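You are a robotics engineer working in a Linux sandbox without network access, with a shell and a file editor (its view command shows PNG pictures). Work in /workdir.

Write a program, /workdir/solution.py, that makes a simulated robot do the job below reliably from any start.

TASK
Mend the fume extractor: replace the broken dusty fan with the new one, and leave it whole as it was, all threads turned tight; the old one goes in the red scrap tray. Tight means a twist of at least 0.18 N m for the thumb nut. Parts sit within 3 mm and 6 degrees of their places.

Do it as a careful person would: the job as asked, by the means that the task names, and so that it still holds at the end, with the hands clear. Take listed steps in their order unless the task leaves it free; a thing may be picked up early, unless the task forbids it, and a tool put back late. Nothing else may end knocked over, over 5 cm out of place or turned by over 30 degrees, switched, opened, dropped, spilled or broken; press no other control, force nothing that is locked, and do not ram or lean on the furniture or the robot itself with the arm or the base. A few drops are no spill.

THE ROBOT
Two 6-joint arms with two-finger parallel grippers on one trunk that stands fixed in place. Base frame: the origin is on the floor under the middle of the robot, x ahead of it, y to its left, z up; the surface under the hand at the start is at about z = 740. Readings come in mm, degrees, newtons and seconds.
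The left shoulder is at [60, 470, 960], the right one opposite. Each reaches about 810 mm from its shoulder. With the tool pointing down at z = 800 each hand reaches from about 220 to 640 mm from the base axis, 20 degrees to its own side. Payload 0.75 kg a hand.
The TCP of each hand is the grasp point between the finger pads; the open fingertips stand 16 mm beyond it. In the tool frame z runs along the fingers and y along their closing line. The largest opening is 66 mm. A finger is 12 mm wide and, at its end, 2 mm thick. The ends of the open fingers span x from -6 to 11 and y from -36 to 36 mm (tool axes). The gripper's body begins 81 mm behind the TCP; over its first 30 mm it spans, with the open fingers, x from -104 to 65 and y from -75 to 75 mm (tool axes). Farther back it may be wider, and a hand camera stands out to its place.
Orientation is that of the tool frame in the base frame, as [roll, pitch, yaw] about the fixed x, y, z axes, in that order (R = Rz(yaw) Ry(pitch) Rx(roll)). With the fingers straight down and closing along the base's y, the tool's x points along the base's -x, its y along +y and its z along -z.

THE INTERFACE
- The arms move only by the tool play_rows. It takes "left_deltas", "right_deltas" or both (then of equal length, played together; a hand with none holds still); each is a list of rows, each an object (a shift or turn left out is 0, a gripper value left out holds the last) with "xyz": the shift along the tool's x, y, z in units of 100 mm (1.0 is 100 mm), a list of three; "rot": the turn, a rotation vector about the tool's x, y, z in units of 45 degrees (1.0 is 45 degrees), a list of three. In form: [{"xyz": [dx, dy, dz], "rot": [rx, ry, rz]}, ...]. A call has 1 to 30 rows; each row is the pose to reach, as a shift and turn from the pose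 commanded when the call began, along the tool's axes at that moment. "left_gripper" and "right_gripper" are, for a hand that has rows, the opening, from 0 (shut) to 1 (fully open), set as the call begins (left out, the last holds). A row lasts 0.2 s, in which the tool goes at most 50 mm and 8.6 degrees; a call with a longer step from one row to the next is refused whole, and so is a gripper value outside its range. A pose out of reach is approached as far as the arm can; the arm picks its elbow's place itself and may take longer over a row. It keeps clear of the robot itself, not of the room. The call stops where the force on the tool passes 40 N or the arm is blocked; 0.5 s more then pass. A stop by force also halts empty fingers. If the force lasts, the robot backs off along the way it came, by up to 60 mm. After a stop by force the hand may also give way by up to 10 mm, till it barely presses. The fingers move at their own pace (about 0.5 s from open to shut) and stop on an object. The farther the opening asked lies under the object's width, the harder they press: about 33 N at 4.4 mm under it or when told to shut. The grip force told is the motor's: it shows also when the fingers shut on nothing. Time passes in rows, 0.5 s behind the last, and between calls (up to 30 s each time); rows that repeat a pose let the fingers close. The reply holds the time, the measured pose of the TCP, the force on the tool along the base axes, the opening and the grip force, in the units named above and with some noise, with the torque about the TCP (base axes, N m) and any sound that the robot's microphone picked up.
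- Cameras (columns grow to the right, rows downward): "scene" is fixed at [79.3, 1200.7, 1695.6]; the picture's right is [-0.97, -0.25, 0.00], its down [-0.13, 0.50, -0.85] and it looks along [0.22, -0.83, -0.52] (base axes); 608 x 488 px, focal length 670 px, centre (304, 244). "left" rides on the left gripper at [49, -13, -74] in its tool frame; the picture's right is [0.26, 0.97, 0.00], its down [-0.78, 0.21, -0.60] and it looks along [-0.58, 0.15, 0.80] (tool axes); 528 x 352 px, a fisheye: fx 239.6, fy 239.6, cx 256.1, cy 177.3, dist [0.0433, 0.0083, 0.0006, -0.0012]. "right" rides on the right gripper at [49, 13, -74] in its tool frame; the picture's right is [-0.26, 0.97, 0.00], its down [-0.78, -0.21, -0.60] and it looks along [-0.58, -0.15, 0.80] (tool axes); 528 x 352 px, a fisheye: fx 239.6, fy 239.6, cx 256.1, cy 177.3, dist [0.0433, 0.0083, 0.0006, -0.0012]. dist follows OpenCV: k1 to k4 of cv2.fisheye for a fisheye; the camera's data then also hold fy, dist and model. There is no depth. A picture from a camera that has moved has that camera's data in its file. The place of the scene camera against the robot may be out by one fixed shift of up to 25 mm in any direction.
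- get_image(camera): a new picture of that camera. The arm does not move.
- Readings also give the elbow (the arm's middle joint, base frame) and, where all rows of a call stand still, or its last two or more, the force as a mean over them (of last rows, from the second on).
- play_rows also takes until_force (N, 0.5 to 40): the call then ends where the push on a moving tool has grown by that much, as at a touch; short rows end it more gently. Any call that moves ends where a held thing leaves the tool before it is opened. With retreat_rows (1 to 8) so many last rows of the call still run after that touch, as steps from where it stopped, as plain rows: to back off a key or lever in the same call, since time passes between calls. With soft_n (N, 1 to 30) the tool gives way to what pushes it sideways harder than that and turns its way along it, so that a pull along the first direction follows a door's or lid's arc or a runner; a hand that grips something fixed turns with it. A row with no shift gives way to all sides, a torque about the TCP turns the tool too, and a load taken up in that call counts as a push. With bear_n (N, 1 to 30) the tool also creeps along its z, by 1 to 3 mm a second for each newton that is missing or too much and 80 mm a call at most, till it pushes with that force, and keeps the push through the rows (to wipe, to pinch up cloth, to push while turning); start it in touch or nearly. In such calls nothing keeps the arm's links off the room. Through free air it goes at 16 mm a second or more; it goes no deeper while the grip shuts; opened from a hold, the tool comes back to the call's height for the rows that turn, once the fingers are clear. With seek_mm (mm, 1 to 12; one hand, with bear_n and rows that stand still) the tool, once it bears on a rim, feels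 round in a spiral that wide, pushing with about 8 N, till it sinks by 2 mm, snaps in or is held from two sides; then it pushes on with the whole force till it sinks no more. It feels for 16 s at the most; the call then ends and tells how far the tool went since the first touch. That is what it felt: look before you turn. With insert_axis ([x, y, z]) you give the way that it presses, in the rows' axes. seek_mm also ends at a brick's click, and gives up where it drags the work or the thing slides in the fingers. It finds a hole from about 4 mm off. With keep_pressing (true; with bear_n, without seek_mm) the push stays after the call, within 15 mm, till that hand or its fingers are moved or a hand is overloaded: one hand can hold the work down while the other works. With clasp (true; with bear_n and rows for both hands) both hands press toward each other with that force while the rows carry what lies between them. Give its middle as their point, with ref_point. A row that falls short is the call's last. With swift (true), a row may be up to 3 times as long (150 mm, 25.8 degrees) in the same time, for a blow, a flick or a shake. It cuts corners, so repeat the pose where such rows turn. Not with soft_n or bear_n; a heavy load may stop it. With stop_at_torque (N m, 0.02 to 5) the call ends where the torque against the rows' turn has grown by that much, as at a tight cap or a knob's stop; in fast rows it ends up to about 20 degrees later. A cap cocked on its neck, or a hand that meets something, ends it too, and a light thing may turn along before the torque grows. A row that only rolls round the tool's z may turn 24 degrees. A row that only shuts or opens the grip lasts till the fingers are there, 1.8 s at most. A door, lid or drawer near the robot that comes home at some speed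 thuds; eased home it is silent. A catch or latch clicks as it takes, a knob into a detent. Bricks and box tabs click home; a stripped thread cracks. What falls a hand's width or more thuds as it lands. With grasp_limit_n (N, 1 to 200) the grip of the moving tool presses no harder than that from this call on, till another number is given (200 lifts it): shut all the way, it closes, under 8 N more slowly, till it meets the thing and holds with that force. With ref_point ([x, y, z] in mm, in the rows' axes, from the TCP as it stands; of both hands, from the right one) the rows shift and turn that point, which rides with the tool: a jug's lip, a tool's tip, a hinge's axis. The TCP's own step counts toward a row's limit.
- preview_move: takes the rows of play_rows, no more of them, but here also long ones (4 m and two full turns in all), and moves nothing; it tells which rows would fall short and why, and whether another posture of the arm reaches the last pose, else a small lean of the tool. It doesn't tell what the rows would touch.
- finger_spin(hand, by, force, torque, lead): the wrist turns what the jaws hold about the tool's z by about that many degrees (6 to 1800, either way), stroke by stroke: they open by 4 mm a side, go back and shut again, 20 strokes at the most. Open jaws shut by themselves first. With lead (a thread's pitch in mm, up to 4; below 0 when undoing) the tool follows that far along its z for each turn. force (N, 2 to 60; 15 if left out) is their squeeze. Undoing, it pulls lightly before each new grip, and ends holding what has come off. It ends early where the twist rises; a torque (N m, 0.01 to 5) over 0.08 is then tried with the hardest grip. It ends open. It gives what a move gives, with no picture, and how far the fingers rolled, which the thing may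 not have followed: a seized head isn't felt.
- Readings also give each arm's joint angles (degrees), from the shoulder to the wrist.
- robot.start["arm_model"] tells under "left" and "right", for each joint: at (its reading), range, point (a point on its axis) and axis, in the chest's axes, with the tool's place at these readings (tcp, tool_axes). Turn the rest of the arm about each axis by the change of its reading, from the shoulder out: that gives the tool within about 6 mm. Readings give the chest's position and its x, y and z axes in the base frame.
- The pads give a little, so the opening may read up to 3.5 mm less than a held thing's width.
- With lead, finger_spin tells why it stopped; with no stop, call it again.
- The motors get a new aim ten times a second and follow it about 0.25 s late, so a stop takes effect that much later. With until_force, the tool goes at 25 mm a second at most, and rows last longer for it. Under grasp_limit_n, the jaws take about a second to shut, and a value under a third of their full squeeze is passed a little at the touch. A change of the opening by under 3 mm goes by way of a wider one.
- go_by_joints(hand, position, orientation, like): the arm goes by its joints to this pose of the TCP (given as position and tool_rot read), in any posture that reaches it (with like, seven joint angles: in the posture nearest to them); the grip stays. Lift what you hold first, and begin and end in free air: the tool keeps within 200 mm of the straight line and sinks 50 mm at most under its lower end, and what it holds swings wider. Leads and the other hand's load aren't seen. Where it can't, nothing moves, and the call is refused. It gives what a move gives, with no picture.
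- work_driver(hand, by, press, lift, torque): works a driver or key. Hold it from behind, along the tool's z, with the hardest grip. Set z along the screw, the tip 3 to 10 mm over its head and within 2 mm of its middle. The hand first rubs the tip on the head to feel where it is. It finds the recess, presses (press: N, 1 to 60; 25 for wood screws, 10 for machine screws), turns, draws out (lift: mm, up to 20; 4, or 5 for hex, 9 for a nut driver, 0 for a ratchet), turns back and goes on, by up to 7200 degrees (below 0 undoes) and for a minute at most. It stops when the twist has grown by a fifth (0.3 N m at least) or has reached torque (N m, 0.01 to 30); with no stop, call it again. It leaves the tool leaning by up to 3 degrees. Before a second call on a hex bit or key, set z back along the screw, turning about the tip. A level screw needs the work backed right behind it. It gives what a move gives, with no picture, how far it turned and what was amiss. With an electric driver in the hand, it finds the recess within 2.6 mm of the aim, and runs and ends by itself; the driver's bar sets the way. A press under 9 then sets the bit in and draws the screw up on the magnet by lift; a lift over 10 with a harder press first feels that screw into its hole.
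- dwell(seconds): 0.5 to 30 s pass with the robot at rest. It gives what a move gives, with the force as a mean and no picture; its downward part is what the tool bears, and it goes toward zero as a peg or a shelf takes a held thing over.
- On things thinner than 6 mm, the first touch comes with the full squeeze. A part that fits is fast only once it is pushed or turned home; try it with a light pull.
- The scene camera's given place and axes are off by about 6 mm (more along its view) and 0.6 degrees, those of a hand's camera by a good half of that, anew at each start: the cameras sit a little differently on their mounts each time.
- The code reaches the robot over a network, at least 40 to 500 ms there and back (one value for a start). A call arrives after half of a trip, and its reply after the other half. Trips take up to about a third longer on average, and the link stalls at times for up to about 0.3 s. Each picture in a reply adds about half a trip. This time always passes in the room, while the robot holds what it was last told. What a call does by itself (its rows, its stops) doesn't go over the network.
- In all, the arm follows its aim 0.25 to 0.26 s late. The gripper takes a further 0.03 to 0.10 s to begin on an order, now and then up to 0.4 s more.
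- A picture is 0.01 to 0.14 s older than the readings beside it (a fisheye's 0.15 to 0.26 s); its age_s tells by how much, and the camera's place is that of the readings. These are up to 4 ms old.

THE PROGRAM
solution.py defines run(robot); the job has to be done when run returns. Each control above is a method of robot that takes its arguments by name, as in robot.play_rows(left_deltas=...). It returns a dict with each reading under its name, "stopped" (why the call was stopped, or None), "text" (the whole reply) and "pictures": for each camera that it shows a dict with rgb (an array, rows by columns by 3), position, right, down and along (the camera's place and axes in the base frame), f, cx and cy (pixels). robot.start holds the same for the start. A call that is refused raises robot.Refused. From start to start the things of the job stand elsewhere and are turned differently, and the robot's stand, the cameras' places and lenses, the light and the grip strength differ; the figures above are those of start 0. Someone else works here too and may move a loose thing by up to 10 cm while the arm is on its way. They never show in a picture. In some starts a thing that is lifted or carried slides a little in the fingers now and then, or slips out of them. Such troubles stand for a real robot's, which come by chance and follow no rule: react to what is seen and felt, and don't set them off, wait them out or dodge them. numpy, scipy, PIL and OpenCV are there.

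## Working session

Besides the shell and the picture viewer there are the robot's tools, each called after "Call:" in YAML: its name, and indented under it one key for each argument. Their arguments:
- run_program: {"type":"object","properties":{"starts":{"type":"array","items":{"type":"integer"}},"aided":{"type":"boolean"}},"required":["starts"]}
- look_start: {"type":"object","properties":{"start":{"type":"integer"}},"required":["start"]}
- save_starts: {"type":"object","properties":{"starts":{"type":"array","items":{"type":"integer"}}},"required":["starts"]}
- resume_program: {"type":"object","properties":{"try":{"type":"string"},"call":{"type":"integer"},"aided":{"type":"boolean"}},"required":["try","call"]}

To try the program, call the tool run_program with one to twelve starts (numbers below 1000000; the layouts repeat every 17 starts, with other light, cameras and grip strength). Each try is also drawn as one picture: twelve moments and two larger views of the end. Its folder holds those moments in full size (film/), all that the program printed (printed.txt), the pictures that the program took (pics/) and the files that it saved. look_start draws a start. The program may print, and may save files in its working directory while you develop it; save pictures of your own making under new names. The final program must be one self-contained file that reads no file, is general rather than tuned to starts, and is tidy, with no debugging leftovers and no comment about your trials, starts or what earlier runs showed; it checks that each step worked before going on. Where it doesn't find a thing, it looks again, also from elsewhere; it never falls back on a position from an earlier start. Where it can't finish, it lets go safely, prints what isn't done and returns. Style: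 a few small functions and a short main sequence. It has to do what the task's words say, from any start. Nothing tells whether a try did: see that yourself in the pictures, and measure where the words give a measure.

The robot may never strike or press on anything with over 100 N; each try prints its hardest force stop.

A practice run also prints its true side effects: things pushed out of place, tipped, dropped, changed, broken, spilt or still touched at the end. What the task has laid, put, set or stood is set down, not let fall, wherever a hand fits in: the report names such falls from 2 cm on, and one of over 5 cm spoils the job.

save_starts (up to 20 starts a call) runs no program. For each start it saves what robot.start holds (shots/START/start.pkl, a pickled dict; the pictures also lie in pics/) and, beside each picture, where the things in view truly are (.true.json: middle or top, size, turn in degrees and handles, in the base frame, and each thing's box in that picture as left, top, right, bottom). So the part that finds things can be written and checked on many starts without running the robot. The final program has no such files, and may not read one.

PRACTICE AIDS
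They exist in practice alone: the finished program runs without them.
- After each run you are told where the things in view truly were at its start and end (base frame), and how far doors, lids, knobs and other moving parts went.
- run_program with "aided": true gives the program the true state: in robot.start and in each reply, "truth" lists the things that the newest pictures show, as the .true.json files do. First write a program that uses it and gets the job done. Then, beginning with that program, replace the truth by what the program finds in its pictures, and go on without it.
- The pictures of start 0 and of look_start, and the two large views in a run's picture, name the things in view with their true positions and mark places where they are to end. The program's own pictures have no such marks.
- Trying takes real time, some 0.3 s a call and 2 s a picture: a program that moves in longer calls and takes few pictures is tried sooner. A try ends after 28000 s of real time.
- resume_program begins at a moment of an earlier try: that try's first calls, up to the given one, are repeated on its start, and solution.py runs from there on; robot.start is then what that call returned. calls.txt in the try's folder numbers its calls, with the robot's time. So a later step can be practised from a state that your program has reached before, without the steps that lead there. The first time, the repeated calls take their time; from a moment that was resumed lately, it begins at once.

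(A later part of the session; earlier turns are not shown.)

```bash
cd /workdir; cat src/z_dev.py dev/mk.sh dev/sum.sh dev/calls.py dev/pics.py /tmp/sub.py dev/v3.py dev/lay.py; ls runs | tail -20; nproc
```

```text
import pickle, os, json, traceback, time
np.set_printoptions(precision=2,suppress=True,linewidth=200)
LAGS=[];TXT=[];PICS=[];CALLS=[];COUNT=[0]
def ps(T): return f'{T[:3,3]} yaw {yaw_of(T):.1f} tilt {tilt_of(T):.1f}'
def note(*a): TXT.append(f'[{COUNT[0]}] '+' '.join(ps(x) if isinstance(x,np.ndarray) and x.shape==(4,4) else f'{x:.2f}' if isinstance(x,float) else str(x) for x in a))
def keep(arm,view): PICS.append(dict(call=COUNT[0],pic=dict(view.picture,T=view.pose),pose=arm.pose,q=arm.q,width=arm.opening,hand=arm.hand))
def tell(arm,tag):
    r,h=arm.reply,arm.hand
    note(tag,'t',r['time_s'],arm.pose[:3,3],'F',r.get(h+'_mean force',r[h+'_force']),'M',r[h+'_wrist_torque'],'w',arm.opening,'lag',arm.command-arm.q)
def truths(*names):
    for t in CALLS[-1][1].get('truth',[]):
        if any(n in t['name'] for n in names): note('   T',t['name'],t.get('centre'),t['yaw'],t.get('tilt'),t.get('foot_top_z'))
class Tap:
    def __init__(s,robot):
        s.robot,s.Refused,s.start,s.replay=robot,robot.Refused,robot.start,[]
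        if RESUME:
            if RESUME[0]: s.start,calls=pickle.load(open(f'/workdir/runs/{RESUME[0]}/calls.pkl','rb'));s.replay=calls[:RESUME[1]]
            else: COUNT[0]=RESUME[1]
    def __getattr__(s,name):
        def call(**kw):
            if s.replay:
                n,r=s.replay.pop(0);assert n==name,(n,name,COUNT)
            else: r=getattr(s.robot,name)(**kw)
            CALLS.append((name,r));COUNT[0]+=1
            extra=[l for l in r['text'].split('\n') if l and not l.startswith(('left_','right_','chest','time_s','taken','right joints','left joints'))]
            if extra: note('  >>',name,extra)
            return r
        return call
_run=globals().get('run')
def run(robot):
    tap=Tap(robot)
    try: (globals().get('trial') or _run)(tap)
    finally:
        note('cpu',time.process_time())
        open('log.txt','w').write('\n'.join(TXT)+'\n');pickle.dump((tap.start,CALLS),open('calls.pkl','wb'));pickle.dump(PICS,open('log.pkl','wb'));pickle.dump(LAGS,open('lags.pkl','wb'))
#!/bin/bash
# mk.sh trialfile|- [try call]
cd /workdir/src; R=None; [ -n "$3" ] && R="('$2',$3)"
(cat [a-y]_*.py; echo "RESUME=$R"; cat z_dev.py; [ "$1" != - ] && cat ../dev/$1) > ../solution.py; python3 -m py_compile ../solution.py
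#!/bin/bash
for d in /workdir/runs/$1*; do echo "== $(basename $d) $(cat $d/printed.txt | head -c 200)"; grep "TROUBLE\|  go \|>>\|tight \|search\|placed" $d/log.txt | grep -v "torque grew" | awk -F'[][]' '$2>45' | cut -c1-${2:-130} | head -${3:-40}; done
import pickle,sys,numpy as np
np.set_printoptions(precision=2,suppress=True,linewidth=220)
import glob
d=glob.glob(f'/workdir/runs/{sys.argv[1]}*')[0]
st,C=pickle.load(open(d+'/calls.pkl','rb'));h=sys.argv[4] if len(sys.argv)>4 else 'right'
names=sys.argv[5].split(',') if len(sys.argv)>5 else ['housing']
for i in range(int(sys.argv[2]),min(len(C),int(sys.argv[3]))):
    n,r=C[i]
    if h+'_position' not in r: print(i+1,n);continue
    t=[(x['centre'],x['yaw']) for x in r.get('truth',[]) if any(k in x['name'] for k in names) and 'centre' in x] if n=='get_image' else ''
    print(i+1,n[:5],r['time_s'],r[h+'_position'],'q',r[h+'_joint angles'],'F',r[h+'_force'],'M',r[h+'_wrist_torque'],'w',r[h+'_gripper_width'],r.get('stopped') or '',t)
import sys,glob
exec(open('/workdir/dev/v1.py').read())
d=glob.glob(f'/workdir/runs/{sys.argv[1]}*')[0]
L={l['call']:l for l in pickle.load(open(d+'/log.pkl','rb'))}
ims=[]
crop=sys.argv[2]=='c'
for c in sys.argv[3:]:
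    im=L[int(c)]['pic']['rgb'].copy()
    if crop: im=cv2.resize(im[100:260,190:380],None,fx=2,fy=2,interpolation=cv2.INTER_CUBIC)
    cv2.putText(im,c,(5,20),0,.6,(255,255,0),2);ims.append(im)
sheet(ims,4 if crop else 3)
def sub(p,*pairs):
    p='/workdir/'+p;s=open(p).read()
    for a,b in pairs:
        assert a in s,(p,a)
        s=s.replace(a,b)
    open(p,'w').write(s)
def between(p,a,b,new):
    p='/workdir/'+p;s=open(p).read();i=s.index(a);j=s.index(b,i) if b else len(s)
    open(p,'w').write(s[:i]+new+s[j:])
import sys,glob,re
exec(open('/workdir/dev/v1.py').read())
NAMES={'thumb nut':('thumb nut',7.5),'scrap tray':('red scrap tray',15),'extractor':('extractor housing',33)}
def cases(runs,name,kinds=('sight','confirm','search')):
    for r in runs:
      for d in sorted(glob.glob(f'/workdir/runs/{r}*')):
        L={l['call']:l for l in pickle.load(open(d+'/log.pkl','rb'))};st,C=pickle.load(open(d+'/calls.pkl','rb'))
        for ln in open(d+'/log.txt'):
            m=re.match(r'\[(\d+)\] (\w+) '+name+r' \[(.*)\] yaw (\S+) tilt (\S+) (\S+)',ln)
            if m and m[2] in kinds:
                c=int(m[1]);p=np.array(m[3].split(),float);n,dz=NAMES[name]
                tr=[t for t in C[c-1][1].get('truth',[]) if t['name']==n and 'centre' in t]
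                t=min(tr,key=lambda t:norm(np.array(t['centre'])-p)) if tr else None
                yield d[-11:],c,m[2],L[c],flat(*p,float(m[4])),float(m[6]),(None if t is None else flat(*np.array(t['centre'])+[0,0,dz],t['yaw']))
import json,numpy as np,cv2
def layout(s):
    th={}
    for c in ['scene','left','right']:
        for t in json.load(open(f'/workdir/shots/{s%17}/pics/000_{c}.true.json'))['things']: th[t['name']]=t
    return th
if __name__=='__main__':
  ims=[]
  for s in range(17):
    th=layout(s);im=np.full((480,290,3),255,np.uint8)
    P=lambda x,y:(int((x-100)/2.4),int((450-y)/2.4))
    for y,c in((-470,(0,0,255)),(470,(255,0,0))):
        for r in(585,685): cv2.circle(im,P(60,y),int(r/2.4),c,1)
    for n,t in th.items():
        if 'centre' in t and 'size' in t:
            a=np.radians(t['yaw']);R=np.array([[np.cos(a),-np.sin(a)],[np.sin(a),np.cos(a)]]);w,h=t['size'][:2]
            pts=[P(*(R@[i*w/2,j*h/2]+t['centre'][:2])) for i,j in((1,1),(1,-1),(-1,-1),(-1,1))]
            cv2.polylines(im,[np.array(pts)],True,(0,0,200) if 'tray' in n else (0,0,0),1)
    cv2.putText(im,str(s),(3,20),0,.7,(0,0,0),2);cv2.rectangle(im,(0,0),(289,479),(0,0,0));ims.append(im)
    d=lambda n,y:int(np.hypot(th[n]['centre'][0]-60,th[n]['centre'][1]-y)) if n in th else 0
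    print(s,'housing R,L',d('extractor housing',-470),d('extractor housing',470),'tray R,L',d('red scrap tray',-470),d('red scrap tray',470),'fan R',d('new fan',-470))
  ims.append(ims[0]*0);cv2.imwrite('/tmp/a.png',np.vstack([np.hstack(ims[i:i+6]) for i in(0,6,12)]))
014_start28
014_start29
014_start30
014_start31
014_start32
014_start33
015_start0
016_start0
017_start0
018_start0
019_start1
019_start14
019_start2
019_start3
019_start4
019_start5
020_start1
020_start14
020_start2
020_start3
2
```

View /workdir/start0/pics/000_scene.png

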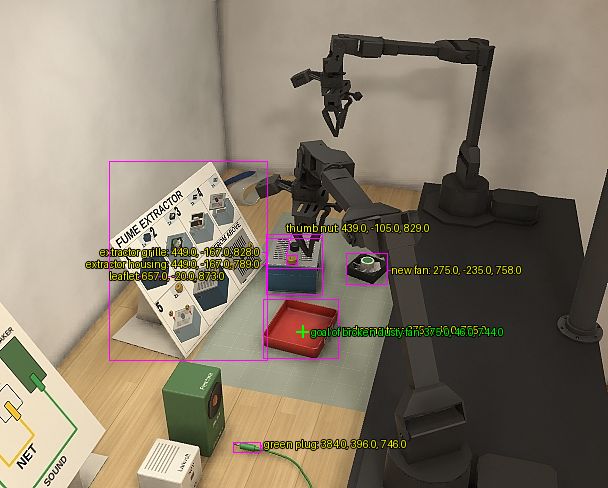

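```bash
cd /workdir; python3 dev/lay.py; cat dev/v1.py; grep -v "stroke\|firm\|grip at\|  held" runs/020_start2/log.txt | cut -c1-170 | head -150
```

```text
0 housing R,L 493 746 tray R,L 604 528 fan R 318
1 housing R,L 394 697 tray R,L 731 457 fan R 420
2 housing R,L 553 873 tray R,L 629 633 fan R 325
3 housing R,L 458 594 tray R,L 838 482 fan R 596
4 housing R,L 485 627 tray R,L 683 411 fan R 392
5 housing R,L 515 701 tray R,L 668 480 fan R 399
6 housing R,L 343 730 tray R,L 606 476 fan R 209
7 housing R,L 508 738 tray R,L 569 505 fan R 311
8 housing R,L 350 756 tray R,L 498 560 fan R 427
9 housing R,L 526 624 tray R,L 698 468 fan R 489
10 housing R,L 517 712 tray R,L 681 534 fan R 420
11 housing R,L 458 712 tray R,L 662 517 fan R 278
12 housing R,L 495 677 tray R,L 665 507 fan R 433
13 housing R,L 451 679 tray R,L 676 557 fan R 433
14 housing R,L 584 709 tray R,L 749 543 fan R 361
15 housing R,L 466 800 tray R,L 714 524 fan R 350
16 housing R,L 328 784 tray R,L 510 561 fan R 342
import pickle,time
for f in('a_geo','b_parts','c_vision'): exec(open(f'/workdir/src/{f}.py').read())
np.set_printoptions(precision=2,suppress=True,linewidth=200)
def view(l):
    v=View(l['pic'],l['pic']['T'])
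    for s in(1,-1):
        for h in FINGER_HULLS: v.hide(carry(l['pose'],(np.array(h)+[0,l['width']/2,0])*[1,s,1]))
    return v
def draw(v,*fits,sc=1):
    im=v.picture['rgb'].copy();im[v.clear==0]=im[v.clear==0]*.6+np.array([60,0,60])
    im=cv2.resize(im,None,fx=sc,fy=sc,interpolation=cv2.INTER_CUBIC)
    for sh,T in fits:
        uv,n,f,s=v.edges(sh.grey(v.rgb),T,sh.edges,2);p=v.pixels(carry(T,sh.edges[:,:3]))
        for a,b,ff,ss in zip(p,uv,f,s):
            if ss: cv2.circle(im,tuple(np.round((a+.5)*sc-.5).astype(int).tolist()),1 if sc>1 else 0,(0,255,0) if ff and norm(a-b)<.9 else (255,0,0),-1)
    return im
def sheet(ims,n,out='/tmp/a.png'):
    ims=ims+[ims[0]*0]*(-len(ims)%n);cv2.imwrite(out,np.vstack([np.hstack(ims[i:i+n]) for i in range(0,len(ims),n)])[...,::-1])
def ps(T): return f'{T[:3,3]} yaw {yaw_of(T):.1f} tilt {tilt_of(T):.1f}'
[0] mount right [-6.06 -0.25 -0.8 ] 0.83
[0] mount left [-0.84  0.2  -2.  ] 0.94
[0] STEP survey
[4] search extractor [ 579.76 -231.1   836.88] yaw -89.9 tilt 5.3 0.88
[10] calibrate 0.90 [  -2.06   -0.3     0.55    4.73   -0.4     0.16  564.03 -243.11  820.99  -92.32] 0.24 0.09
[13] calibrate 0.86 [  -1.85   -0.44    0.7     4.79   -0.53    3.11  565.   -242.08  821.67  -95.08] 1.09 0.67
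[16] calibrate 0.89 [  -1.86   -0.8     1.26    4.82   -0.71    3.91  564.08 -243.22  821.84  -95.91] 1.95 1.09
[19] calibrate 0.87 [  -1.86   -0.73    1.25    4.81   -0.71    3.98  564.16 -243.36  821.27  -95.96] 2.94 1.33
[23] calibrate 0.77 [  -1.87   -0.51    0.9     4.85   -0.59    3.71  564.94 -242.7   821.    -95.7 ] 4.06 1.31
[26] search new fan [ 374.3  -406.28  764.67] yaw -18.8 tilt 0.0 0.62
[32] search scrap tray [493.7    2.24 774.01] yaw 5.3 tilt 0.0 0.58
[35] STEP unscrew thumb nut
[38] sight extractor [ 564.62 -242.6   821.38] yaw -95.7 tilt 0.0 0.86
[38] plan extractor 0 roll -0.09 0.22 [ 524.62 -257.6   821.38] yaw -95.7 tilt 0.0
[42] sight extractor [ 564.73 -242.63  821.44] yaw -95.8 tilt 0.0 0.84
[51] sight extractor [ 529.1  -255.98  820.76] yaw -96.9 tilt 0.0 0.86
[58] sight thumb nut [ 522.67 -317.18  836.73] yaw -97.0 tilt 0.0 0.79
[68] sight thumb nut [ 521.97 -317.3   836.58] yaw -97.0 tilt 0.0 0.85
[76] sight thumb nut [ 521.82 -317.43  838.01] yaw -97.0 tilt 0.0 0.83
[84] sight thumb nut [ 521.85 -317.25  838.45] yaw -97.0 tilt 0.0 0.81
[92] sight thumb nut [ 521.91 -317.24  839.54] yaw -97.0 tilt 0.0 0.83
[100] sight thumb nut [ 521.89 -317.3   840.31] yaw -97.0 tilt 0.0 0.79
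[108] sight thumb nut [ 521.65 -317.46  841.23] yaw -96.9 tilt 0.0 0.85
[116] sight thumb nut [ 521.85 -317.67  841.9 ] yaw -96.9 tilt 0.0 0.77
[121] STEP lift_out thumb nut
[134] park thumb nut [ 304.  -332.   754.5] yaw 0.0 tilt 0.0
[137] sight extractor [ 528.67 -256.18  820.95] yaw -97.2 tilt 0.0 0.87
[138] plan thumb nut 0 roll -4.56 -0.56 [ 304.  -332.   754.5] yaw -90.0 tilt 0.0
[142] sight thumb nut [ 521.03 -318.07  841.83] yaw -97.2 tilt 0.0 0.71
[154] lowered thumb nut [0.37 0.21 2.97] yaw -0.5 tilt 6.8
[158] sight thumb nut [ 304.56 -330.86  756.62] yaw -90.8 tilt 0.0 0.73
[158] STEP unscrew thumb nut
[162] sight extractor [ 528.55 -256.23  821.03] yaw -97.1 tilt 0.0 0.85
[169] sight thumb nut [ 537.42 -193.82  836.81] yaw -97.1 tilt 0.0 0.73
[178] sight thumb nut [ 539.1  -190.72  837.41] yaw -97.2 tilt 0.0 0.73
[186] sight thumb nut [ 539.15 -190.56  837.8 ] yaw -97.2 tilt 0.0 0.75
[191]   go 5 1.20 [-0.04  0.68  0.97] 0.68
[198] sight thumb nut [ 537.56 -185.37  838.52] yaw -97.2 tilt 0.0 0.79
[206] sight thumb nut [ 537.56 -185.41  839.36] yaw -97.1 tilt 0.0 0.75
[214] sight thumb nut [ 537.67 -185.39  840.61] yaw -97.1 tilt 0.0 0.90
[222] sight thumb nut [ 537.76 -185.49  841.08] yaw -97.2 tilt 0.0 0.75
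[230] sight thumb nut [ 537.53 -185.92  841.55] yaw -97.2 tilt 0.0 0.75
[235] STEP lift_out thumb nut
[248] park thumb nut [ 336.  -220.   754.5] yaw 0.0 tilt 0.0
[251] sight extractor [ 525.92 -247.09  821.21] yaw -100.1 tilt 0.0 0.87
[252] plan thumb nut 0 roll -4.16 -2.87 [ 336.  -220.   754.5] yaw -90.0 tilt 0.0
[255] sight thumb nut [ 537.35 -186.24  842.09] yaw -100.0 tilt 0.0 0.79
[266] lowered thumb nut [ 1.37 -2.37  3.48] yaw 0.2 tilt 2.1
[270] sight thumb nut [ 335.52 -220.15  756.28] yaw -89.7 tilt 0.0 0.73
[270] STEP lift_out grille
[283] TROUBLE there is no room for the grille
[297] park grille [ 360.  -572.   743.5] yaw 0.0 tilt 0.0
[300] sight extractor [ 525.92 -246.96  821.  ] yaw -100.1 tilt 0.0 0.88
[301] plan grille 0 roll -9.39 -3.80 [ 360.  -572.   743.5] yaw -150.0 tilt 0.0
[304] sight grille [ 525.99 -247.06  821.17] yaw -100.1 tilt 0.0 0.88
[317] lowered grille [-1.54  1.88  0.8 ] yaw -0.3 tilt 0.2
[321] sight grille [ 362.59 -572.54  744.18] yaw -150.3 tilt 0.0 0.90
[321] STEP lift_out filter
[334] park filter [ 508. -460.  750.] yaw 0.0 tilt 0.0
[337] sight extractor [ 523.13 -247.69  820.95] yaw -99.4 tilt 0.0 0.76
[338] plan filter 0 roll -55.00 1.25 [ 508. -460.  750.] yaw 180.0 tilt 0.0
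[342] sight filter [ 523.81 -247.71  803.09] yaw -99.4 tilt 0.0 0.75
[354] lowered filter [-1.59  0.26  0.2 ] yaw -0.2 tilt 0.7
[358] sight filter [ 508.67 -460.5   750.5 ] yaw 179.9 tilt 0.0 0.77
[358] STEP scrap old fan
[363] sight extractor [ 522.78 -247.93  821.19] yaw -99.3 tilt 0.0 0.75
[366] sight scrap tray [472.67 -12.92 770.19] yaw 4.8 tilt 0.0 0.44
[369] search scrap tray [488.61  -1.18 765.11] yaw -85.2 tilt 0.0 0.79
[369] TROUBLE row 1 steps farther than a row can; nothing moved
[375] sight extractor [ 523.2  -247.62  821.2 ] yaw -99.4 tilt 0.0 0.77
[378] sight scrap tray [486.53  -2.15 765.22] yaw -85.0 tilt 0.0 0.69
[379] plan old fan 16 roll -11.26 -2.63 [486.53  -2.15 764.22] yaw -85.0 tilt 0.0
[383] sight old fan [ 522.91 -247.86  778.44] yaw -99.2 tilt 0.0 0.78
[389] sight scrap tray [486.     1.76 765.55] yaw -84.8 tilt 0.0 0.86
[398] lowered old fan [-0.57  2.17  4.42] yaw -0.5 tilt 0.3
[402] sight old fan [482.62   2.67 768.04] yaw -85.9 tilt 0.0 0.77
[402] placed old fan [-5.15 -3.48  3.82] yaw -0.9 tilt 0.0
[403] STEP fit new fan
[407] sight extractor [ 523.09 -247.36  821.21] yaw -99.2 tilt 0.0 0.65
[408] plan new fan 0 roll -0.20 4.84 [ 523.09 -247.36  778.21] yaw -9.2 tilt 0.0
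[412] sight new fan [ 377.17 -407.89  764.39] yaw -18.9 tilt 0.0 0.62
[420] sight extractor [ 522.04 -247.27  823.82] yaw -99.3 tilt 0.0 0.75
[432] lowered new fan [0.38 0.05 0.13] yaw -0.4 tilt 0.3
[436] sight new fan [ 522.83 -247.04  778.15] yaw -9.9 tilt 0.0 0.66
[436] placed new fan [-0.31  0.27 -0.06] yaw -0.7 tilt 0.0
[436] STEP fit filter
[439] sight extractor [ 523.01 -247.04  821.16] yaw -99.3 tilt 0.0 0.73
[440] plan filter 0 roll 1.27 -55.03 [ 523.01 -247.04  802.36] yaw -99.3 tilt 0.0
[444] sight filter [ 509.04 -460.19  750.54] yaw 179.9 tilt 0.0 0.79
[451] sight extractor [ 523.08 -247.09  822.64] yaw -99.2 tilt 0.0 0.79
[462] lowered filter [0.54 0.12 0.05] yaw 0.1 tilt 0.5
[466] sight filter [ 523.01 -247.21  802.82] yaw -99.3 tilt 0.0 0.79
[466] placed filter [0.17 0.03 0.46] yaw -0.0 tilt 0.0
[466] STEP fit grille
[470] sight extractor [ 523.05 -247.32  821.11] yaw -99.3 tilt 0.0 0.77
[471] plan grille 0 roll -3.46 -10.04 [ 523.05 -247.32  821.11] yaw -99.3 tilt 0.0
[475] sight grille [ 362.49 -572.6   744.08] yaw -150.3 tilt 0.0 0.90
[483] sight extractor [ 523.36 -247.61  821.94] yaw -99.3 tilt 0.0 0.85
[492]   go 5 0.73 [-0.23 -0.38 -2.56] 1.28
[497] lowered grille [-0.47  0.16  0.21] yaw -0.3 tilt 0.1
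[501] sight grille [ 523.25 -246.92  821.19] yaw -99.5 tilt 0.0 0.87
[501] placed grille [-0.43  0.14  0.08] yaw -0.2 tilt 0.0
[501] STEP fit thumb nut
[504] sight extractor [ 523.24 -246.85  821.16] yaw -99.5 tilt 0.0 0.86
[505] plan thumb nut 0 roll 0.33 -0.85 [ 513.   -308.    842.36] yaw -99.5 tilt 0.0
[509] sight thumb nut [ 304.67 -330.94  756.22] yaw -90.9 tilt 0.0 0.77
[515] sight extractor [ 523.14 -248.09  820.95] yaw -99.4 tilt 0.0 0.86
[522]   go 4 0.73 [-0.24 -0.05 -0.99] 0.49
[526] lowered thumb nut [ 1.27 -0.33 -0.26] yaw 0.4 tilt 1.2
[530] sight thumb nut [ 512.15 -309.02  841.85] yaw -99.1 tilt 0.0 0.79
[530] placed thumb nut [ 1.16 -0.67 -0.51] yaw 0.4 tilt 0.0
[530] STEP tighten thumb nut
[533] sight extractor [ 523.   -247.06  821.1 ] yaw -99.7 tilt 0.0 0.82
[540] sight thumb nut [ 513.38 -309.09  842.35] yaw -99.7 tilt 0.0 0.77
[549] sight thumb nut [ 512.88 -308.83  841.18] yaw -99.6 tilt 0.0 0.75
[558] sight thumb nut [ 512.77 -309.36  840.43] yaw -99.7 tilt 0.0 0.79
[567] sight thumb nut [ 512.53 -309.09  839.31] yaw -99.7 tilt 0.0 0.75
[576] sight thumb nut [ 512.24 -309.05  838.65] yaw -99.7 tilt 0.0 0.90
[585] sight thumb nut [ 512.18 -308.98  837.66] yaw -99.7 tilt 0.0 0.81
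[595] sight thumb nut [ 512.52 -309.17  837.07] yaw -99.7 tilt 0.0 0.69
[600]   >> play_rows ['stopped in row 27 (right hand): the torque grew by the amount asked; the commanded pose is now the measured one']
[608] sight thumb nut [ 510.88 -309.74  836.6 ] yaw -99.7 tilt 0.0 0.77
[616] tight -0.10 0.30
[618] STEP fit thumb nut
[621] sight extractor [ 522.15 -247.86  820.89] yaw -100.2 tilt 0.0 0.84
[622] plan thumb nut 0 roll -3.14 -3.90 [ 533.15 -186.84  842.09] yaw -100.2 tilt 0.0
[626] sight thumb nut [ 335.52 -220.15  756.28] yaw -89.7 tilt 0.0 0.00
[629] sight thumb nut [ 335.52 -220.15  756.28] yaw -89.7 tilt 0.0 0.00
[632] search thumb nut [ 311.65 -288.27  783.4 ] yaw -89.7 tilt 0.0 0.94
[638] sight thumb nut [ 313.43 -293.18  761.44] yaw -92.5 tilt 0.0 0.92
[638] plan thumb nut 0 roll -7.60 -3.90 [ 533.15 -186.84  842.09] yaw -100.2 tilt 0.0
[641] sight thumb nut [ 313.96 -293.12  757.57] yaw -92.4 tilt 0.0 0.67
[648] sight extractor [ 522.33 -249.31  821.01] yaw -100.2 tilt 0.0 0.87
[658] lowered thumb nut [ 0.48 -0.18  0.06] yaw 0.2 tilt 2.2
[662] sight thumb nut [ 532.26 -187.1   842.2 ] yaw -100.0 tilt 0.0 0.85
[662] placed thumb nut [ 0.42 -0.84  0.12] yaw 0.3 tilt 0.0
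[662] STEP tighten thumb nut
[665] sight extractor [ 522.23 -248.05  821.19] yaw -100.2 tilt 0.0 0.85
[671] sight thumb nut [ 533.53 -186.79  842.24] yaw -100.1 tilt 0.0 0.77
[680] sight thumb nut [ 533.7  -187.08  841.34] yaw -100.1 tilt 0.0 0.77
[689] sight thumb nut [ 533.63 -187.07  840.5 ] yaw -100.2 tilt 0.0 0.79
[699] sight thumb nut [ 533.48 -186.82  839.77] yaw -100.2 tilt 0.0 0.85
[708] sight thumb nut [ 533.6  -187.07  839.03] yaw -100.2 tilt 0.0 0.75
[718] sight thumb nut [ 533.49 -186.9   838.21] yaw -100.3 tilt 0.0 0.83
[727] sight thumb nut [ 533.37 -186.96  837.07] yaw -100.3 tilt 0.0 0.85
[738] sight thumb nut [ 533.78 -187.26  836.63] yaw -100.3 tilt 0.0 0.79
[744]   >> play_rows ['stopped in row 3 (right hand): the torque grew by the amount asked; the commanded pose is now the measured one']
[752] sight thumb nut [ 529.1  -187.56  836.89] yaw -100.3 tilt 0.0 0.79
[764] tight -0.15 0.50
[766] STEP put_back
```

View /tmp/a.png

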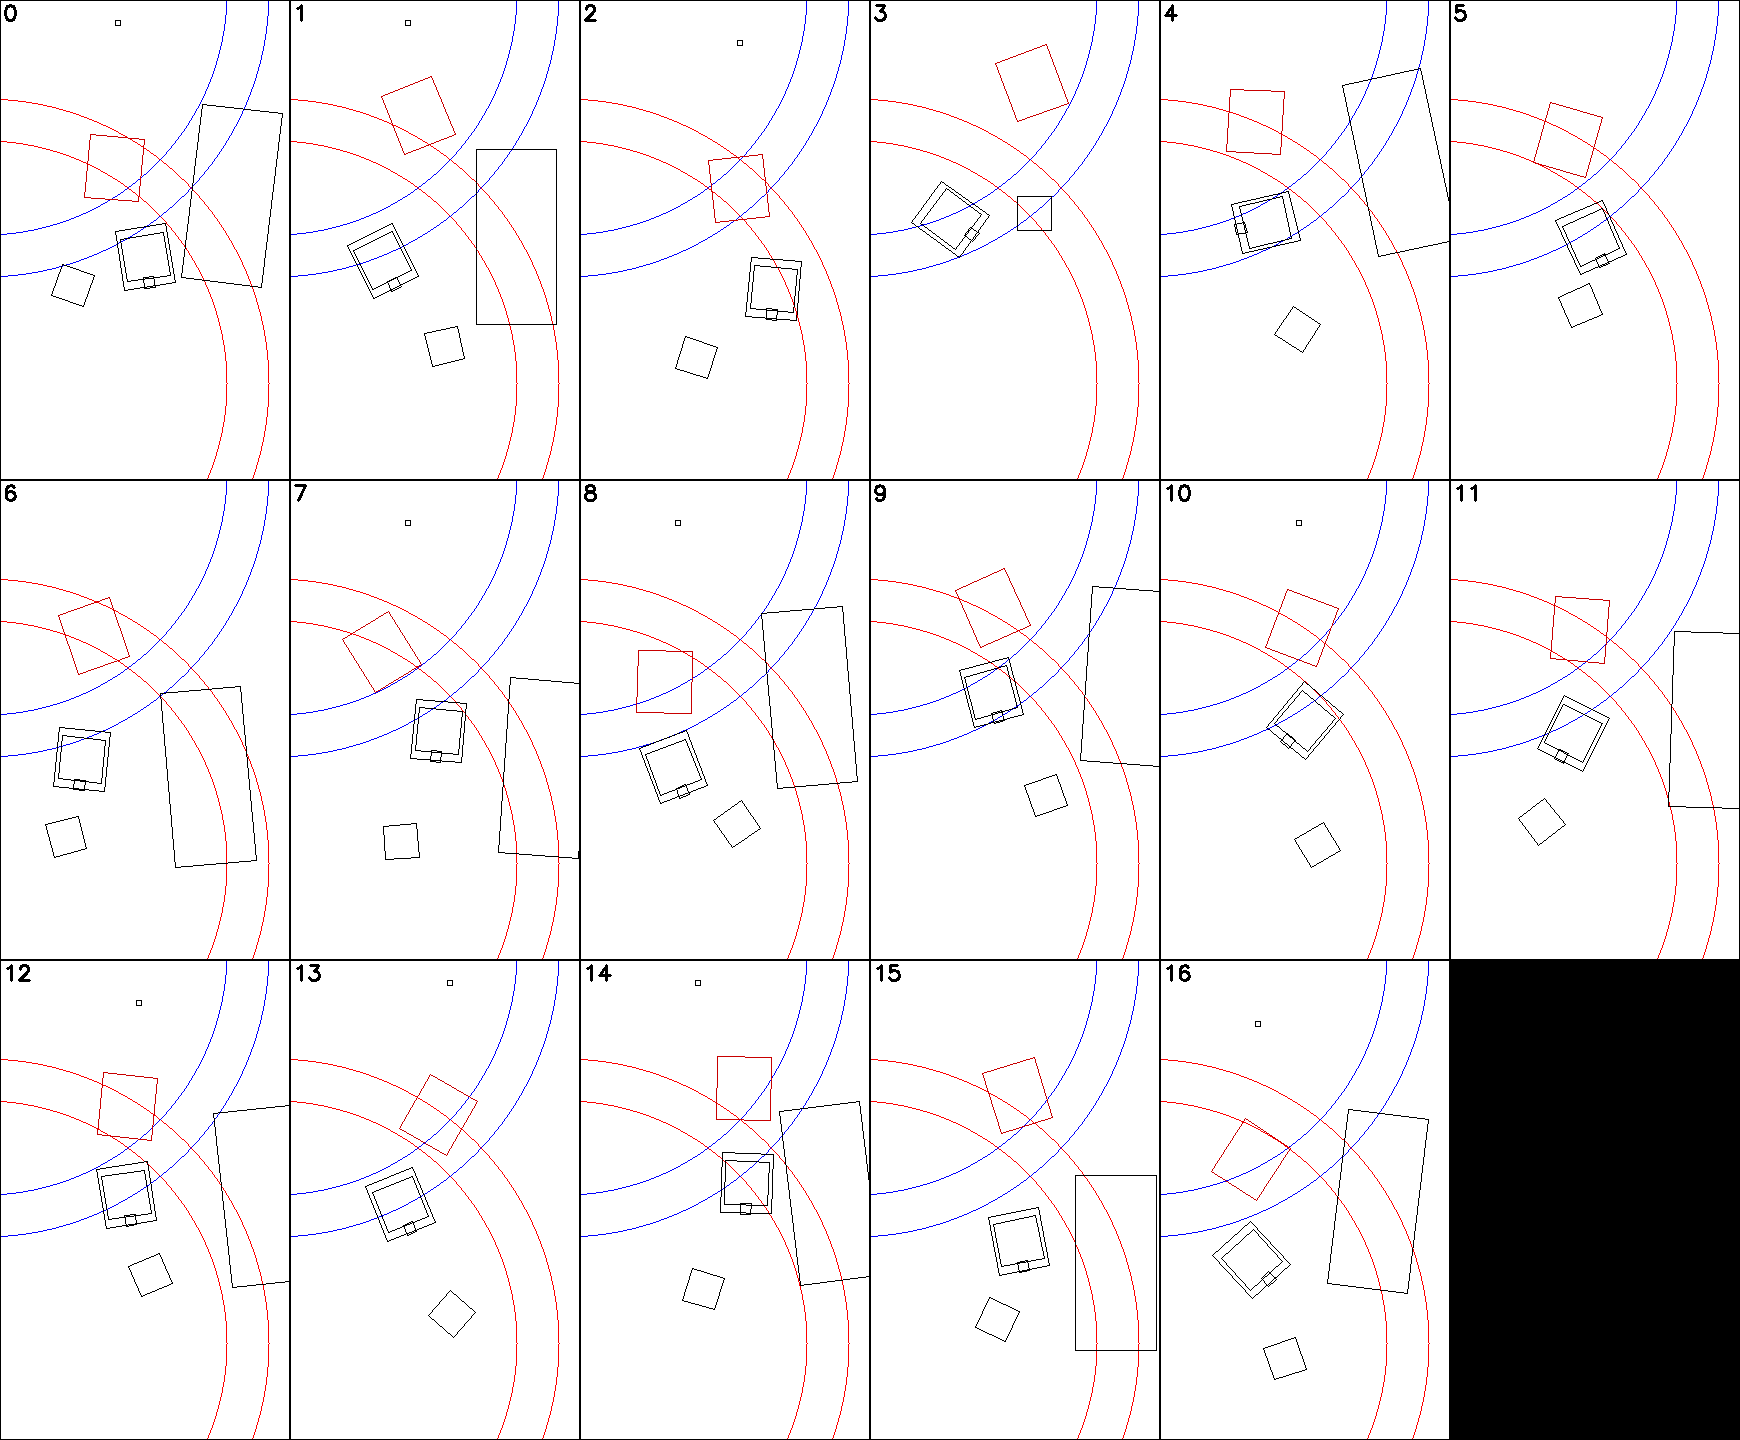

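```bash
cd /workdir; dev/mk.sh -; python3 dev/calls.py 020_start2 362 373 right tray
```

```text
363 get_image
364 play_ 636.6 [444.9, -41.1, 900.2] q [49.8, 53.5, 0.0, 34.9, -5.0, 91.8, -3.4] F [-8.1, -8.3, -1.4] M [0.13, -0.05, 0.01] w 28.1  
365 dwell 637.9 [445.0, -40.9, 900.4] q [49.8, 53.5, 0.0, 34.7, -5.0, 91.8, -3.4] F [-7.0, -8.9, -1.5] M [0.1, -0.05, 0.02] w 28.1  
366 get_image
367 play_ 640.2 [427.5, -62.7, 983.2] q [49.7, 43.9, 0.0, 37.1, -5.0, 98.7, -3.8] F [6.0, 6.5, 1.0] M [0.08, -0.15, 0.0] w 28.1  
368 dwell 641.5 [427.5, -62.9, 983.5] q [49.7, 43.8, 0.0, 37.1, -4.9, 98.7, -3.8] F [5.7, 5.8, 0.7] M [0.09, -0.11, 0.03] w 28.1  
369 get_image
370 play_ 647.4 [427.3, -63.4, 984.8] q [49.7, 43.6, 0.0, 37.2, -4.9, 98.8, -3.8] F [4.0, 5.3, -0.8] M [0.05, -0.08, -0.01] w 28.1  
371 play_ 649.2 [426.2, -64.3, 985.5] q [49.6, 43.6, 0.0, 37.1, -4.8, 99.2, -3.8] F [-1.9, -1.2, -2.7] M [0.07, -0.14, 0.0] w 49.0  
372 go_by 650.3 [426.3, -64.3, 986.0] q [49.6, 43.6, 0.0, 37.1, -4.8, 99.2, -3.8] F [-1.0, -1.8, -2.0] M [0.05, -0.11, -0.03] w 49.0  
373 play_ 652.9 [515.1, -250.6, 879.4] q [27.6, 35.3, 0.0, 72.6, -5.0, 73.0, -3.6] F [1.2, 0.4, 2.5] M [-0.05, 0.15, 0.03] w 49.0  
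```

Call:
run_program:
  starts: [4,5,6,7,8,9,10,11,12,13,15,16]
  aided: true

```text
start 4: the program ran to its end; ended at 1278 s after 828 calls; force stops 0; side effects: none; picture: runs/021_start4/film.png
truly, at the start (base frame, mm): extractor housing middle [354.0, -84.0, 789.0], turned -167.0 degrees; new fan middle [431.0, -341.0, 758.0], turned -123.0 degrees; carbon filter middle [354.0, -84.0, 805.0], turned -167.0 degrees; extractor grille middle [354.0, -84.0, 828.0], turned -167.0 degrees; thumb nut middle [415.0, -70.0, 829.0], turned -167.0 degrees; thumb nut middle [294.0, -98.0, 829.0], turned -167.0 degrees; scrap top [329.0, 158.0, 744.0], turned -93.0 degrees; red scrap tray middle [329.0, 158.0, 755.0], turned -93.0 degrees; leaflet middle [675.0, 59.0, 873.0], turned -78.0 degrees
truly, at the end (base frame, mm): extractor housing middle [353.0, -86.0, 789.0], turned -168.0 degrees; carbon filter middle [354.0, -86.0, 805.0], turned -168.0 degrees; extractor grille middle [353.0, -86.0, 828.0], turned -168.0 degrees; thumb nut middle [414.0, -73.0, 829.0], turned 153.0 degrees; thumb nut middle [293.0, -99.0, 829.0], turned -159.0 degrees; broken dusty fan middle [343.0, 158.0, 762.0], turned 177.0 degrees; scrap top [329.0, 158.0, 744.0], turned -93.0 degrees; green plug middle [384.0, 496.0, 746.0], turned -90.0 degrees; yellow plug middle [384.0, 610.0, 746.0], turned -90.0 degrees; red scrap tray middle [329.0, 158.0, 755.0], turned -93.0 degrees
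The extractor is mended.

start 5: the program ran to its end; ended at 1259 s after 743 calls; force stops 0; side effects: none; picture: runs/021_start5/film.png
truly, at the start (base frame, mm): extractor housing middle [439.0, -120.0, 789.0], turned -66.0 degrees; new fan middle [413.0, -284.0, 758.0], turned -67.0 degrees; carbon filter middle [439.0, -120.0, 805.0], turned -66.0 degrees; extractor grille middle [439.0, -120.0, 828.0], turned -66.0 degrees; thumb nut middle [414.0, -63.0, 829.0], turned -66.0 degrees; thumb nut middle [465.0, -176.0, 829.0], turned -66.0 degrees; scrap top [384.0, 115.0, 744.0], turned -106.0 degrees; red scrap tray middle [384.0, 115.0, 755.0], turned -106.0 degrees
truly, at the end (base frame, mm): extractor housing middle [435.0, -122.0, 789.0], turned -65.0 degrees; carbon filter middle [436.0, -122.0, 805.0], turned -65.0 degrees; extractor grille middle [435.0, -122.0, 828.0], turned -65.0 degrees; thumb nut middle [409.0, -65.0, 829.0], turned -144.0 degrees; thumb nut middle [461.0, -178.0, 829.0], turned -110.0 degrees; broken dusty fan middle [387.0, 115.0, 762.0], turned -16.0 degrees; scrap top [384.0, 115.0, 744.0], turned -106.0 degrees; yellow plug middle [434.0, 460.0, 746.0], turned -90.0 degrees; green plug middle [434.0, 346.0, 746.0], turned -90.0 degrees
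The extractor is mended.

start 6: the program ran to its end; ended at 1300 s after 674 calls; force stops 0; side effects: none; picture: runs/021_start6/film.png
truly, at the start (base frame, mm): extractor housing middle [297.0, -221.0, 789.0], turned -96.0 degrees; new fan middle [259.0, -406.0, 758.0], turned -165.0 degrees; carbon filter middle [297.0, -221.0, 805.0], turned -96.0 degrees; extractor grille middle [297.0, -221.0, 828.0], turned -96.0 degrees; thumb nut middle [303.0, -159.0, 829.0], turned -96.0 degrees; thumb nut middle [291.0, -282.0, 829.0], turned -96.0 degrees; scrap top [326.0, 75.0, 744.0], turned -71.0 degrees; red scrap tray middle [326.0, 75.0, 755.0], turned -71.0 degrees; leaflet middle [600.0, -263.0, 873.0], turned -85.0 degrees
truly, at the end (base frame, mm): extractor housing middle [295.0, -222.0, 789.0], turned -95.0 degrees; new fan middle [295.0, -222.0, 772.0], turned -95.0 degrees; carbon filter middle [296.0, -221.0, 805.0], turned -95.0 degrees; extractor grille middle [462.0, -568.0, 750.0], turned -81.0 degrees; thumb nut middle [364.0, -404.0, 747.0], turned -116.0 degrees; thumb nut middle [448.0, -342.0, 747.0], turned -119.0 degrees; broken dusty fan middle [320.0, 79.0, 762.0], turned -71.0 degrees; scrap top [326.0, 75.0, 744.0], turned -71.0 degrees; leaflet middle [600.0, -263.0, 873.0], turned -85.0 degrees; yellow plug middle [384.0, 460.0, 746.0], turned -90.0 degrees; green plug middle [384.0, 346.0, 746.0], turned -90.0 degrees; red scrap tray middle [326.0, 75.0, 755.0], turned -71.0 degrees
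Stopped: the extractor was not found. Not done: fit grille, fit thumb nut, tighten thumb nut, fit thumb nut, tighten thumb nut, put back, stow.

start 7: the program ran to its end; ended at 1242 s after 874 calls; force stops 0; side effects: none; picture: runs/021_start7/film.png
truly, at the start (base frame, mm): extractor housing middle [457.0, -153.0, 789.0], turned -95.0 degrees; new fan middle [367.0, -418.0, 758.0], turned 4.0 degrees; carbon filter middle [457.0, -153.0, 805.0], turned -95.0 degrees; extractor grille middle [457.0, -153.0, 828.0], turned -95.0 degrees; thumb nut middle [462.0, -91.0, 829.0], turned -95.0 degrees; thumb nut middle [451.0, -214.0, 829.0], turned -95.0 degrees; scrap top [320.0, 37.0, 744.0], turned -58.0 degrees; red scrap tray middle [320.0, 37.0, 755.0], turned -58.0 degrees; green plug middle [384.0, 346.0, 746.0], turned -90.0 degrees; leaflet middle [711.0, -241.0, 873.0], turned -94.0 degrees
truly, at the end (base frame, mm): extractor housing middle [455.0, -154.0, 789.0], turned -96.0 degrees; new fan middle [456.0, -154.0, 772.0], turned -6.0 degrees; carbon filter middle [455.0, -154.0, 805.0], turned -96.0 degrees; extractor grille middle [456.0, -155.0, 828.0], turned -96.0 degrees; thumb nut middle [462.0, -92.0, 829.0], turned -135.0 degrees; thumb nut middle [448.0, -216.0, 829.0], turned -137.0 degrees; broken dusty fan middle [320.0, 38.0, 762.0], turned -59.0 degrees; scrap top [320.0, 37.0, 744.0], turned -58.0 degrees; yellow plug middle [384.0, 460.0, 746.0], turned -90.0 degrees; green plug middle [384.0, 346.0, 746.0], turned -90.0 degrees
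The extractor is mended.

start 8: the program ran to its end; ended at 1145 s after 776 calls; force stops 0; side effects: none; picture: runs/021_start8/film.png
truly, at the start (base frame, mm): extractor housing middle [324.0, -239.0, 789.0], turned -69.0 degrees; new fan middle [477.0, -376.0, 758.0], turned -55.0 degrees; carbon filter middle [324.0, -239.0, 805.0], turned -69.0 degrees; extractor grille middle [324.0, -239.0, 828.0], turned -69.0 degrees; thumb nut middle [302.0, -182.0, 829.0], turned -69.0 degrees; thumb nut middle [347.0, -297.0, 829.0], turned -69.0 degrees; scrap top [303.0, -35.0, 744.0], turned -91.0 degrees; red scrap tray middle [303.0, -35.0, 755.0], turned -91.0 degrees; leaflet middle [651.0, -72.0, 873.0], turned -85.0 degrees; green plug middle [334.0, 346.0, 746.0], turned -90.0 degrees
truly, at the end (base frame, mm): extractor housing middle [324.0, -242.0, 789.0], turned -70.0 degrees; new fan middle [324.0, -242.0, 772.0], turned -70.0 degrees; carbon filter middle [324.0, -241.0, 805.0], turned -70.0 degrees; extractor grille middle [324.0, -242.0, 828.0], turned -70.0 degrees; thumb nut middle [303.0, -183.0, 829.0], turned -93.0 degrees; thumb nut middle [345.0, -300.0, 829.0], turned -114.0 degrees; broken dusty fan middle [303.0, -33.0, 762.0], turned -90.0 degrees; scrap top [303.0, -35.0, 744.0], turned -91.0 degrees; yellow plug middle [334.0, 460.0, 746.0], turned -90.0 degrees; green plug middle [334.0, 346.0, 746.0], turned -90.0 degrees
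The extractor is mended.

start 9: the program ran to its end; ended at 953 s after 588 calls; force stops 5, the hardest at 47 N; side effects: fx broken is still touched; picture: runs/021_start9/film.png
truly, at the start (base frame, mm): extractor housing middle [391.0, -60.0, 789.0], turned -75.0 degrees; new fan middle [522.0, -307.0, 758.0], turned -161.0 degrees; carbon filter middle [391.0, -60.0, 805.0], turned -75.0 degrees; extractor grille middle [391.0, -60.0, 828.0], turned -75.0 degrees; thumb nut middle [375.0, 0.0, 829.0], turned -75.0 degrees; thumb nut middle [407.0, -119.0, 829.0], turned -75.0 degrees; scrap top [395.0, 143.0, 744.0], turned -66.0 degrees; red scrap tray middle [395.0, 143.0, 755.0], turned -66.0 degrees; leaflet middle [716.0, -21.0, 873.0], turned -94.0 degrees
truly, at the end (base frame, mm): extractor housing middle [389.0, -61.0, 789.0], turned -75.0 degrees; new fan middle [522.0, -307.0, 758.0], turned -161.0 degrees; carbon filter middle [291.0, -228.0, 752.0], turned -120.0 degrees; extractor grille middle [315.0, -531.0, 750.0], turned -150.0 degrees; thumb nut middle [434.0, -346.0, 747.0], turned -118.0 degrees; thumb nut middle [471.0, -459.0, 747.0], turned -82.0 degrees; broken dusty fan middle [402.0, 119.0, 762.0], turned -66.0 degrees; scrap top [396.0, 140.0, 744.0], turned -66.0 degrees; red scrap tray middle [396.0, 140.0, 755.0], turned -66.0 degrees; leaflet middle [716.0, -21.0, 873.0], turned -94.0 degrees
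Stopped: row 1 steps farther than a row can; nothing moved. Not done: scrap old fan, fit new fan, fit filter, fit grille, fit thumb nut, tighten thumb nut, fit thumb nut, tighten thumb nut, put back, stow.

start 10: the program ran to its end; ended at 1191 s after 814 calls; force stops 0; side effects: none; picture: runs/021_start10/film.png
truly, at the start (base frame, mm): extractor housing middle [448.0, -128.0, 789.0], turned -130.0 degrees; new fan middle [478.0, -426.0, 758.0], turned -59.0 degrees; carbon filter middle [448.0, -128.0, 805.0], turned -130.0 degrees; extractor grille middle [448.0, -128.0, 828.0], turned -130.0 degrees; thumb nut middle [487.0, -81.0, 829.0], turned -130.0 degrees; thumb nut middle [408.0, -176.0, 829.0], turned -130.0 degrees; scrap top [441.0, 95.0, 744.0], turned -111.0 degrees; red scrap tray middle [441.0, 95.0, 755.0], turned -111.0 degrees; green plug middle [434.0, 346.0, 746.0], turned -90.0 degrees
truly, at the end (base frame, mm): extractor housing middle [440.0, -133.0, 789.0], turned -131.0 degrees; carbon filter middle [440.0, -132.0, 805.0], turned -131.0 degrees; extractor grille middle [440.0, -134.0, 828.0], turned -131.0 degrees; thumb nut middle [481.0, -86.0, 829.0], turned -158.0 degrees; thumb nut middle [400.0, -180.0, 829.0], turned -178.0 degrees; broken dusty fan middle [440.0, 95.0, 762.0], turned -111.0 degrees; scrap top [441.0, 95.0, 744.0], turned -111.0 degrees; green plug middle [434.0, 346.0, 746.0], turned -90.0 degrees
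The extractor is mended.

start 11: the program ran to its end; ended at 1340 s after 824 calls; force stops 0; side effects: none; picture: runs/021_start11/film.png
truly, at the start (base frame, mm): extractor housing middle [396.0, -158.0, 789.0], turned -117.0 degrees; new fan middle [320.0, -370.0, 758.0], turned -52.0 degrees; carbon filter middle [396.0, -158.0, 805.0], turned -117.0 degrees; extractor grille middle [396.0, -158.0, 828.0], turned -117.0 degrees; thumb nut middle [424.0, -103.0, 829.0], turned -117.0 degrees; thumb nut middle [368.0, -213.0, 829.0], turned -117.0 degrees; scrap top [412.0, 91.0, 744.0], turned -95.0 degrees; red scrap tray middle [412.0, 91.0, 755.0], turned -95.0 degrees; leaflet middle [729.0, -126.0, 873.0], turned -92.0 degrees
truly, at the end (base frame, mm): extractor housing middle [394.0, -161.0, 789.0], turned -117.0 degrees; carbon filter middle [395.0, -161.0, 805.0], turned -118.0 degrees; extractor grille middle [395.0, -160.0, 828.0], turned -118.0 degrees; thumb nut middle [423.0, -105.0, 829.0], turned -161.0 degrees; thumb nut middle [366.0, -216.0, 829.0], turned -142.0 degrees; broken dusty fan middle [405.0, 89.0, 762.0], turned -94.0 degrees; scrap top [412.0, 91.0, 744.0], turned -95.0 degrees
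The extractor is mended.

start 12: the program ran to its end; ended at 1593 s after 822 calls; force stops 0; side effects: none; picture: runs/021_start12/film.png
truly, at the start (base frame, mm): extractor housing middle [404.0, -114.0, 789.0], turned -81.0 degrees; new fan middle [461.0, -306.0, 758.0], turned 113.0 degrees; carbon filter middle [404.0, -114.0, 805.0], turned -81.0 degrees; extractor grille middle [404.0, -114.0, 828.0], turned -81.0 degrees; thumb nut middle [394.0, -52.0, 829.0], turned -81.0 degrees; thumb nut middle [414.0, -175.0, 829.0], turned -81.0 degrees; scrap top [406.0, 99.0, 744.0], turned -96.0 degrees; red scrap tray middle [406.0, 99.0, 755.0], turned -96.0 degrees; leaflet middle [731.0, -117.0, 873.0], turned -84.0 degrees; green plug middle [434.0, 346.0, 746.0], turned -90.0 degrees
truly, at the end (base frame, mm): extractor housing middle [401.0, -120.0, 789.0], turned -78.0 degrees; carbon filter middle [402.0, -120.0, 805.0], turned -78.0 degrees; extractor grille middle [402.0, -121.0, 828.0], turned -78.0 degrees; thumb nut middle [388.0, -60.0, 829.0], turned -132.0 degrees; thumb nut middle [414.0, -181.0, 829.0], turned -111.0 degrees; broken dusty fan middle [407.0, 102.0, 762.0], turned -6.0 degrees; scrap top [406.0, 99.0, 744.0], turned -96.0 degrees; green plug middle [434.0, 346.0, 746.0], turned -90.0 degrees
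The extractor is mended.

start 13: the program ran to its end; ended at 630 s after 415 calls; force stops 0; side effects: none; picture: runs/021_start13/film.png
truly, at the start (base frame, mm): extractor housing middle [365.0, -137.0, 789.0], turned -68.0 degrees; new fan middle [488.0, -400.0, 758.0], turned -41.0 degrees; carbon filter middle [365.0, -137.0, 805.0], turned -68.0 degrees; extractor grille middle [365.0, -137.0, 828.0], turned -68.0 degrees; thumb nut middle [341.0, -79.0, 829.0], turned -68.0 degrees; thumb nut middle [388.0, -194.0, 829.0], turned -68.0 degrees; scrap top [456.0, 78.0, 744.0], turned -120.0 degrees; red scrap tray middle [456.0, 78.0, 755.0], turned -120.0 degrees; green plug middle [484.0, 396.0, 746.0], turned -90.0 degrees
truly, at the end (base frame, mm): extractor housing middle [363.0, -137.0, 789.0], turned -68.0 degrees; new fan middle [488.0, -400.0, 758.0], turned -41.0 degrees; carbon filter middle [481.0, -639.0, 752.0], turned 150.0 degrees; extractor grille middle [363.0, -544.0, 750.0], turned -120.0 degrees; thumb nut middle [553.0, -535.0, 747.0], turned -123.0 degrees; thumb nut middle [523.0, -256.0, 747.0], turned -136.0 degrees; broken dusty fan middle [325.0, 126.0, 758.0], turned -61.0 degrees; scrap top [456.0, 78.0, 744.0], turned -120.0 degrees; red scrap tray middle [456.0, 78.0, 755.0], turned -120.0 degrees; green plug middle [484.0, 396.0, 746.0], turned -90.0 degrees; yellow plug middle [484.0, 510.0, 746.0], turned -90.0 degrees
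Stopped: row 1 steps farther than a row can; nothing moved. Not done: scrap old fan, fit new fan, fit filter, fit grille, fit thumb nut, tighten thumb nut, fit thumb nut, tighten thumb nut, put back, stow.

start 15: the program ran to its end; ended at 634 s after 385 calls; force stops 0; side effects: none; picture: runs/021_start15/film.png
truly, at the start (base frame, mm): extractor housing middle [457.0, -225.0, 789.0], turned -79.0 degrees; new fan middle [406.0, -412.0, 758.0], turned -25.0 degrees; carbon filter middle [457.0, -225.0, 805.0], turned -79.0 degrees; extractor grille middle [457.0, -225.0, 828.0], turned -79.0 degrees; thumb nut middle [445.0, -164.0, 829.0], turned -79.0 degrees; thumb nut middle [468.0, -286.0, 829.0], turned -79.0 degrees; scrap top [455.0, 125.0, 744.0], turned -73.0 degrees; red scrap tray middle [455.0, 125.0, 755.0], turned -73.0 degrees; leaflet middle [690.0, -277.0, 873.0], turned -90.0 degrees
truly, at the end (base frame, mm): extractor housing middle [456.0, -225.0, 789.0], turned -78.0 degrees; new fan middle [406.0, -412.0, 758.0], turned -25.0 degrees; carbon filter middle [456.0, -225.0, 805.0], turned -78.0 degrees; extractor grille middle [456.0, -225.0, 828.0], turned -78.0 degrees; thumb nut middle [523.0, -471.0, 747.0], turned -122.0 degrees; thumb nut middle [315.0, -361.0, 747.0], turned -63.0 degrees; scrap top [455.0, 125.0, 744.0], turned -73.0 degrees; yellow plug middle [484.0, 460.0, 746.0], turned -90.0 degrees; green plug middle [484.0, 346.0, 746.0], turned -90.0 degrees
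Stopped: there is no room for the grille. Not done: lift out grille, lift out filter, scrap old fan, fit new fan, fit filter, fit grille, fit thumb nut, tighten thumb nut, fit thumb nut, tighten thumb nut, put back, stow.

start 16: the program ran to its end; ended at 536 s after 325 calls; force stops 0; side effects: none; picture: runs/021_start16/film.png
truly, at the start (base frame, mm): extractor housing middle [320.0, -270.0, 789.0], turned -48.0 degrees; new fan middle [400.0, -507.0, 758.0], turned -71.0 degrees; carbon filter middle [320.0, -270.0, 805.0], turned -48.0 degrees; extractor grille middle [320.0, -270.0, 828.0], turned -48.0 degrees; thumb nut middle [278.0, -224.0, 829.0], turned -48.0 degrees; thumb nut middle [361.0, -316.0, 829.0], turned -48.0 degrees; scrap top [318.0, -29.0, 744.0], turned 57.0 degrees; red scrap tray middle [318.0, -29.0, 755.0], turned 57.0 degrees; leaflet middle [623.0, -130.0, 873.0], turned -97.0 degrees; green plug middle [334.0, 296.0, 746.0], turned -90.0 degrees
truly, at the end (base frame, mm): extractor housing middle [319.0, -270.0, 789.0], turned -47.0 degrees; new fan middle [400.0, -507.0, 758.0], turned -71.0 degrees; carbon filter middle [319.0, -270.0, 805.0], turned -47.0 degrees; extractor grille middle [319.0, -270.0, 828.0], turned -47.0 degrees; thumb nut middle [478.0, -383.0, 747.0], turned -91.0 degrees; thumb nut middle [274.0, -459.0, 747.0], turned -57.0 degrees; scrap top [318.0, -29.0, 744.0], turned 57.0 degrees; yellow plug middle [334.0, 410.0, 746.0], turned -90.0 degrees; green plug middle [334.0, 296.0, 746.0], turned -90.0 degrees; wiring chart middle [644.0, 590.0, 906.0], turned -90.0 degrees
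Stopped: there is no room for the grille. Not done: lift out grille, lift out filter, scrap old fan, fit new fan, fit filter, fit grille, fit thumb nut, tighten thumb nut, fit thumb nut, tighten thumb nut, put back, stow.
```

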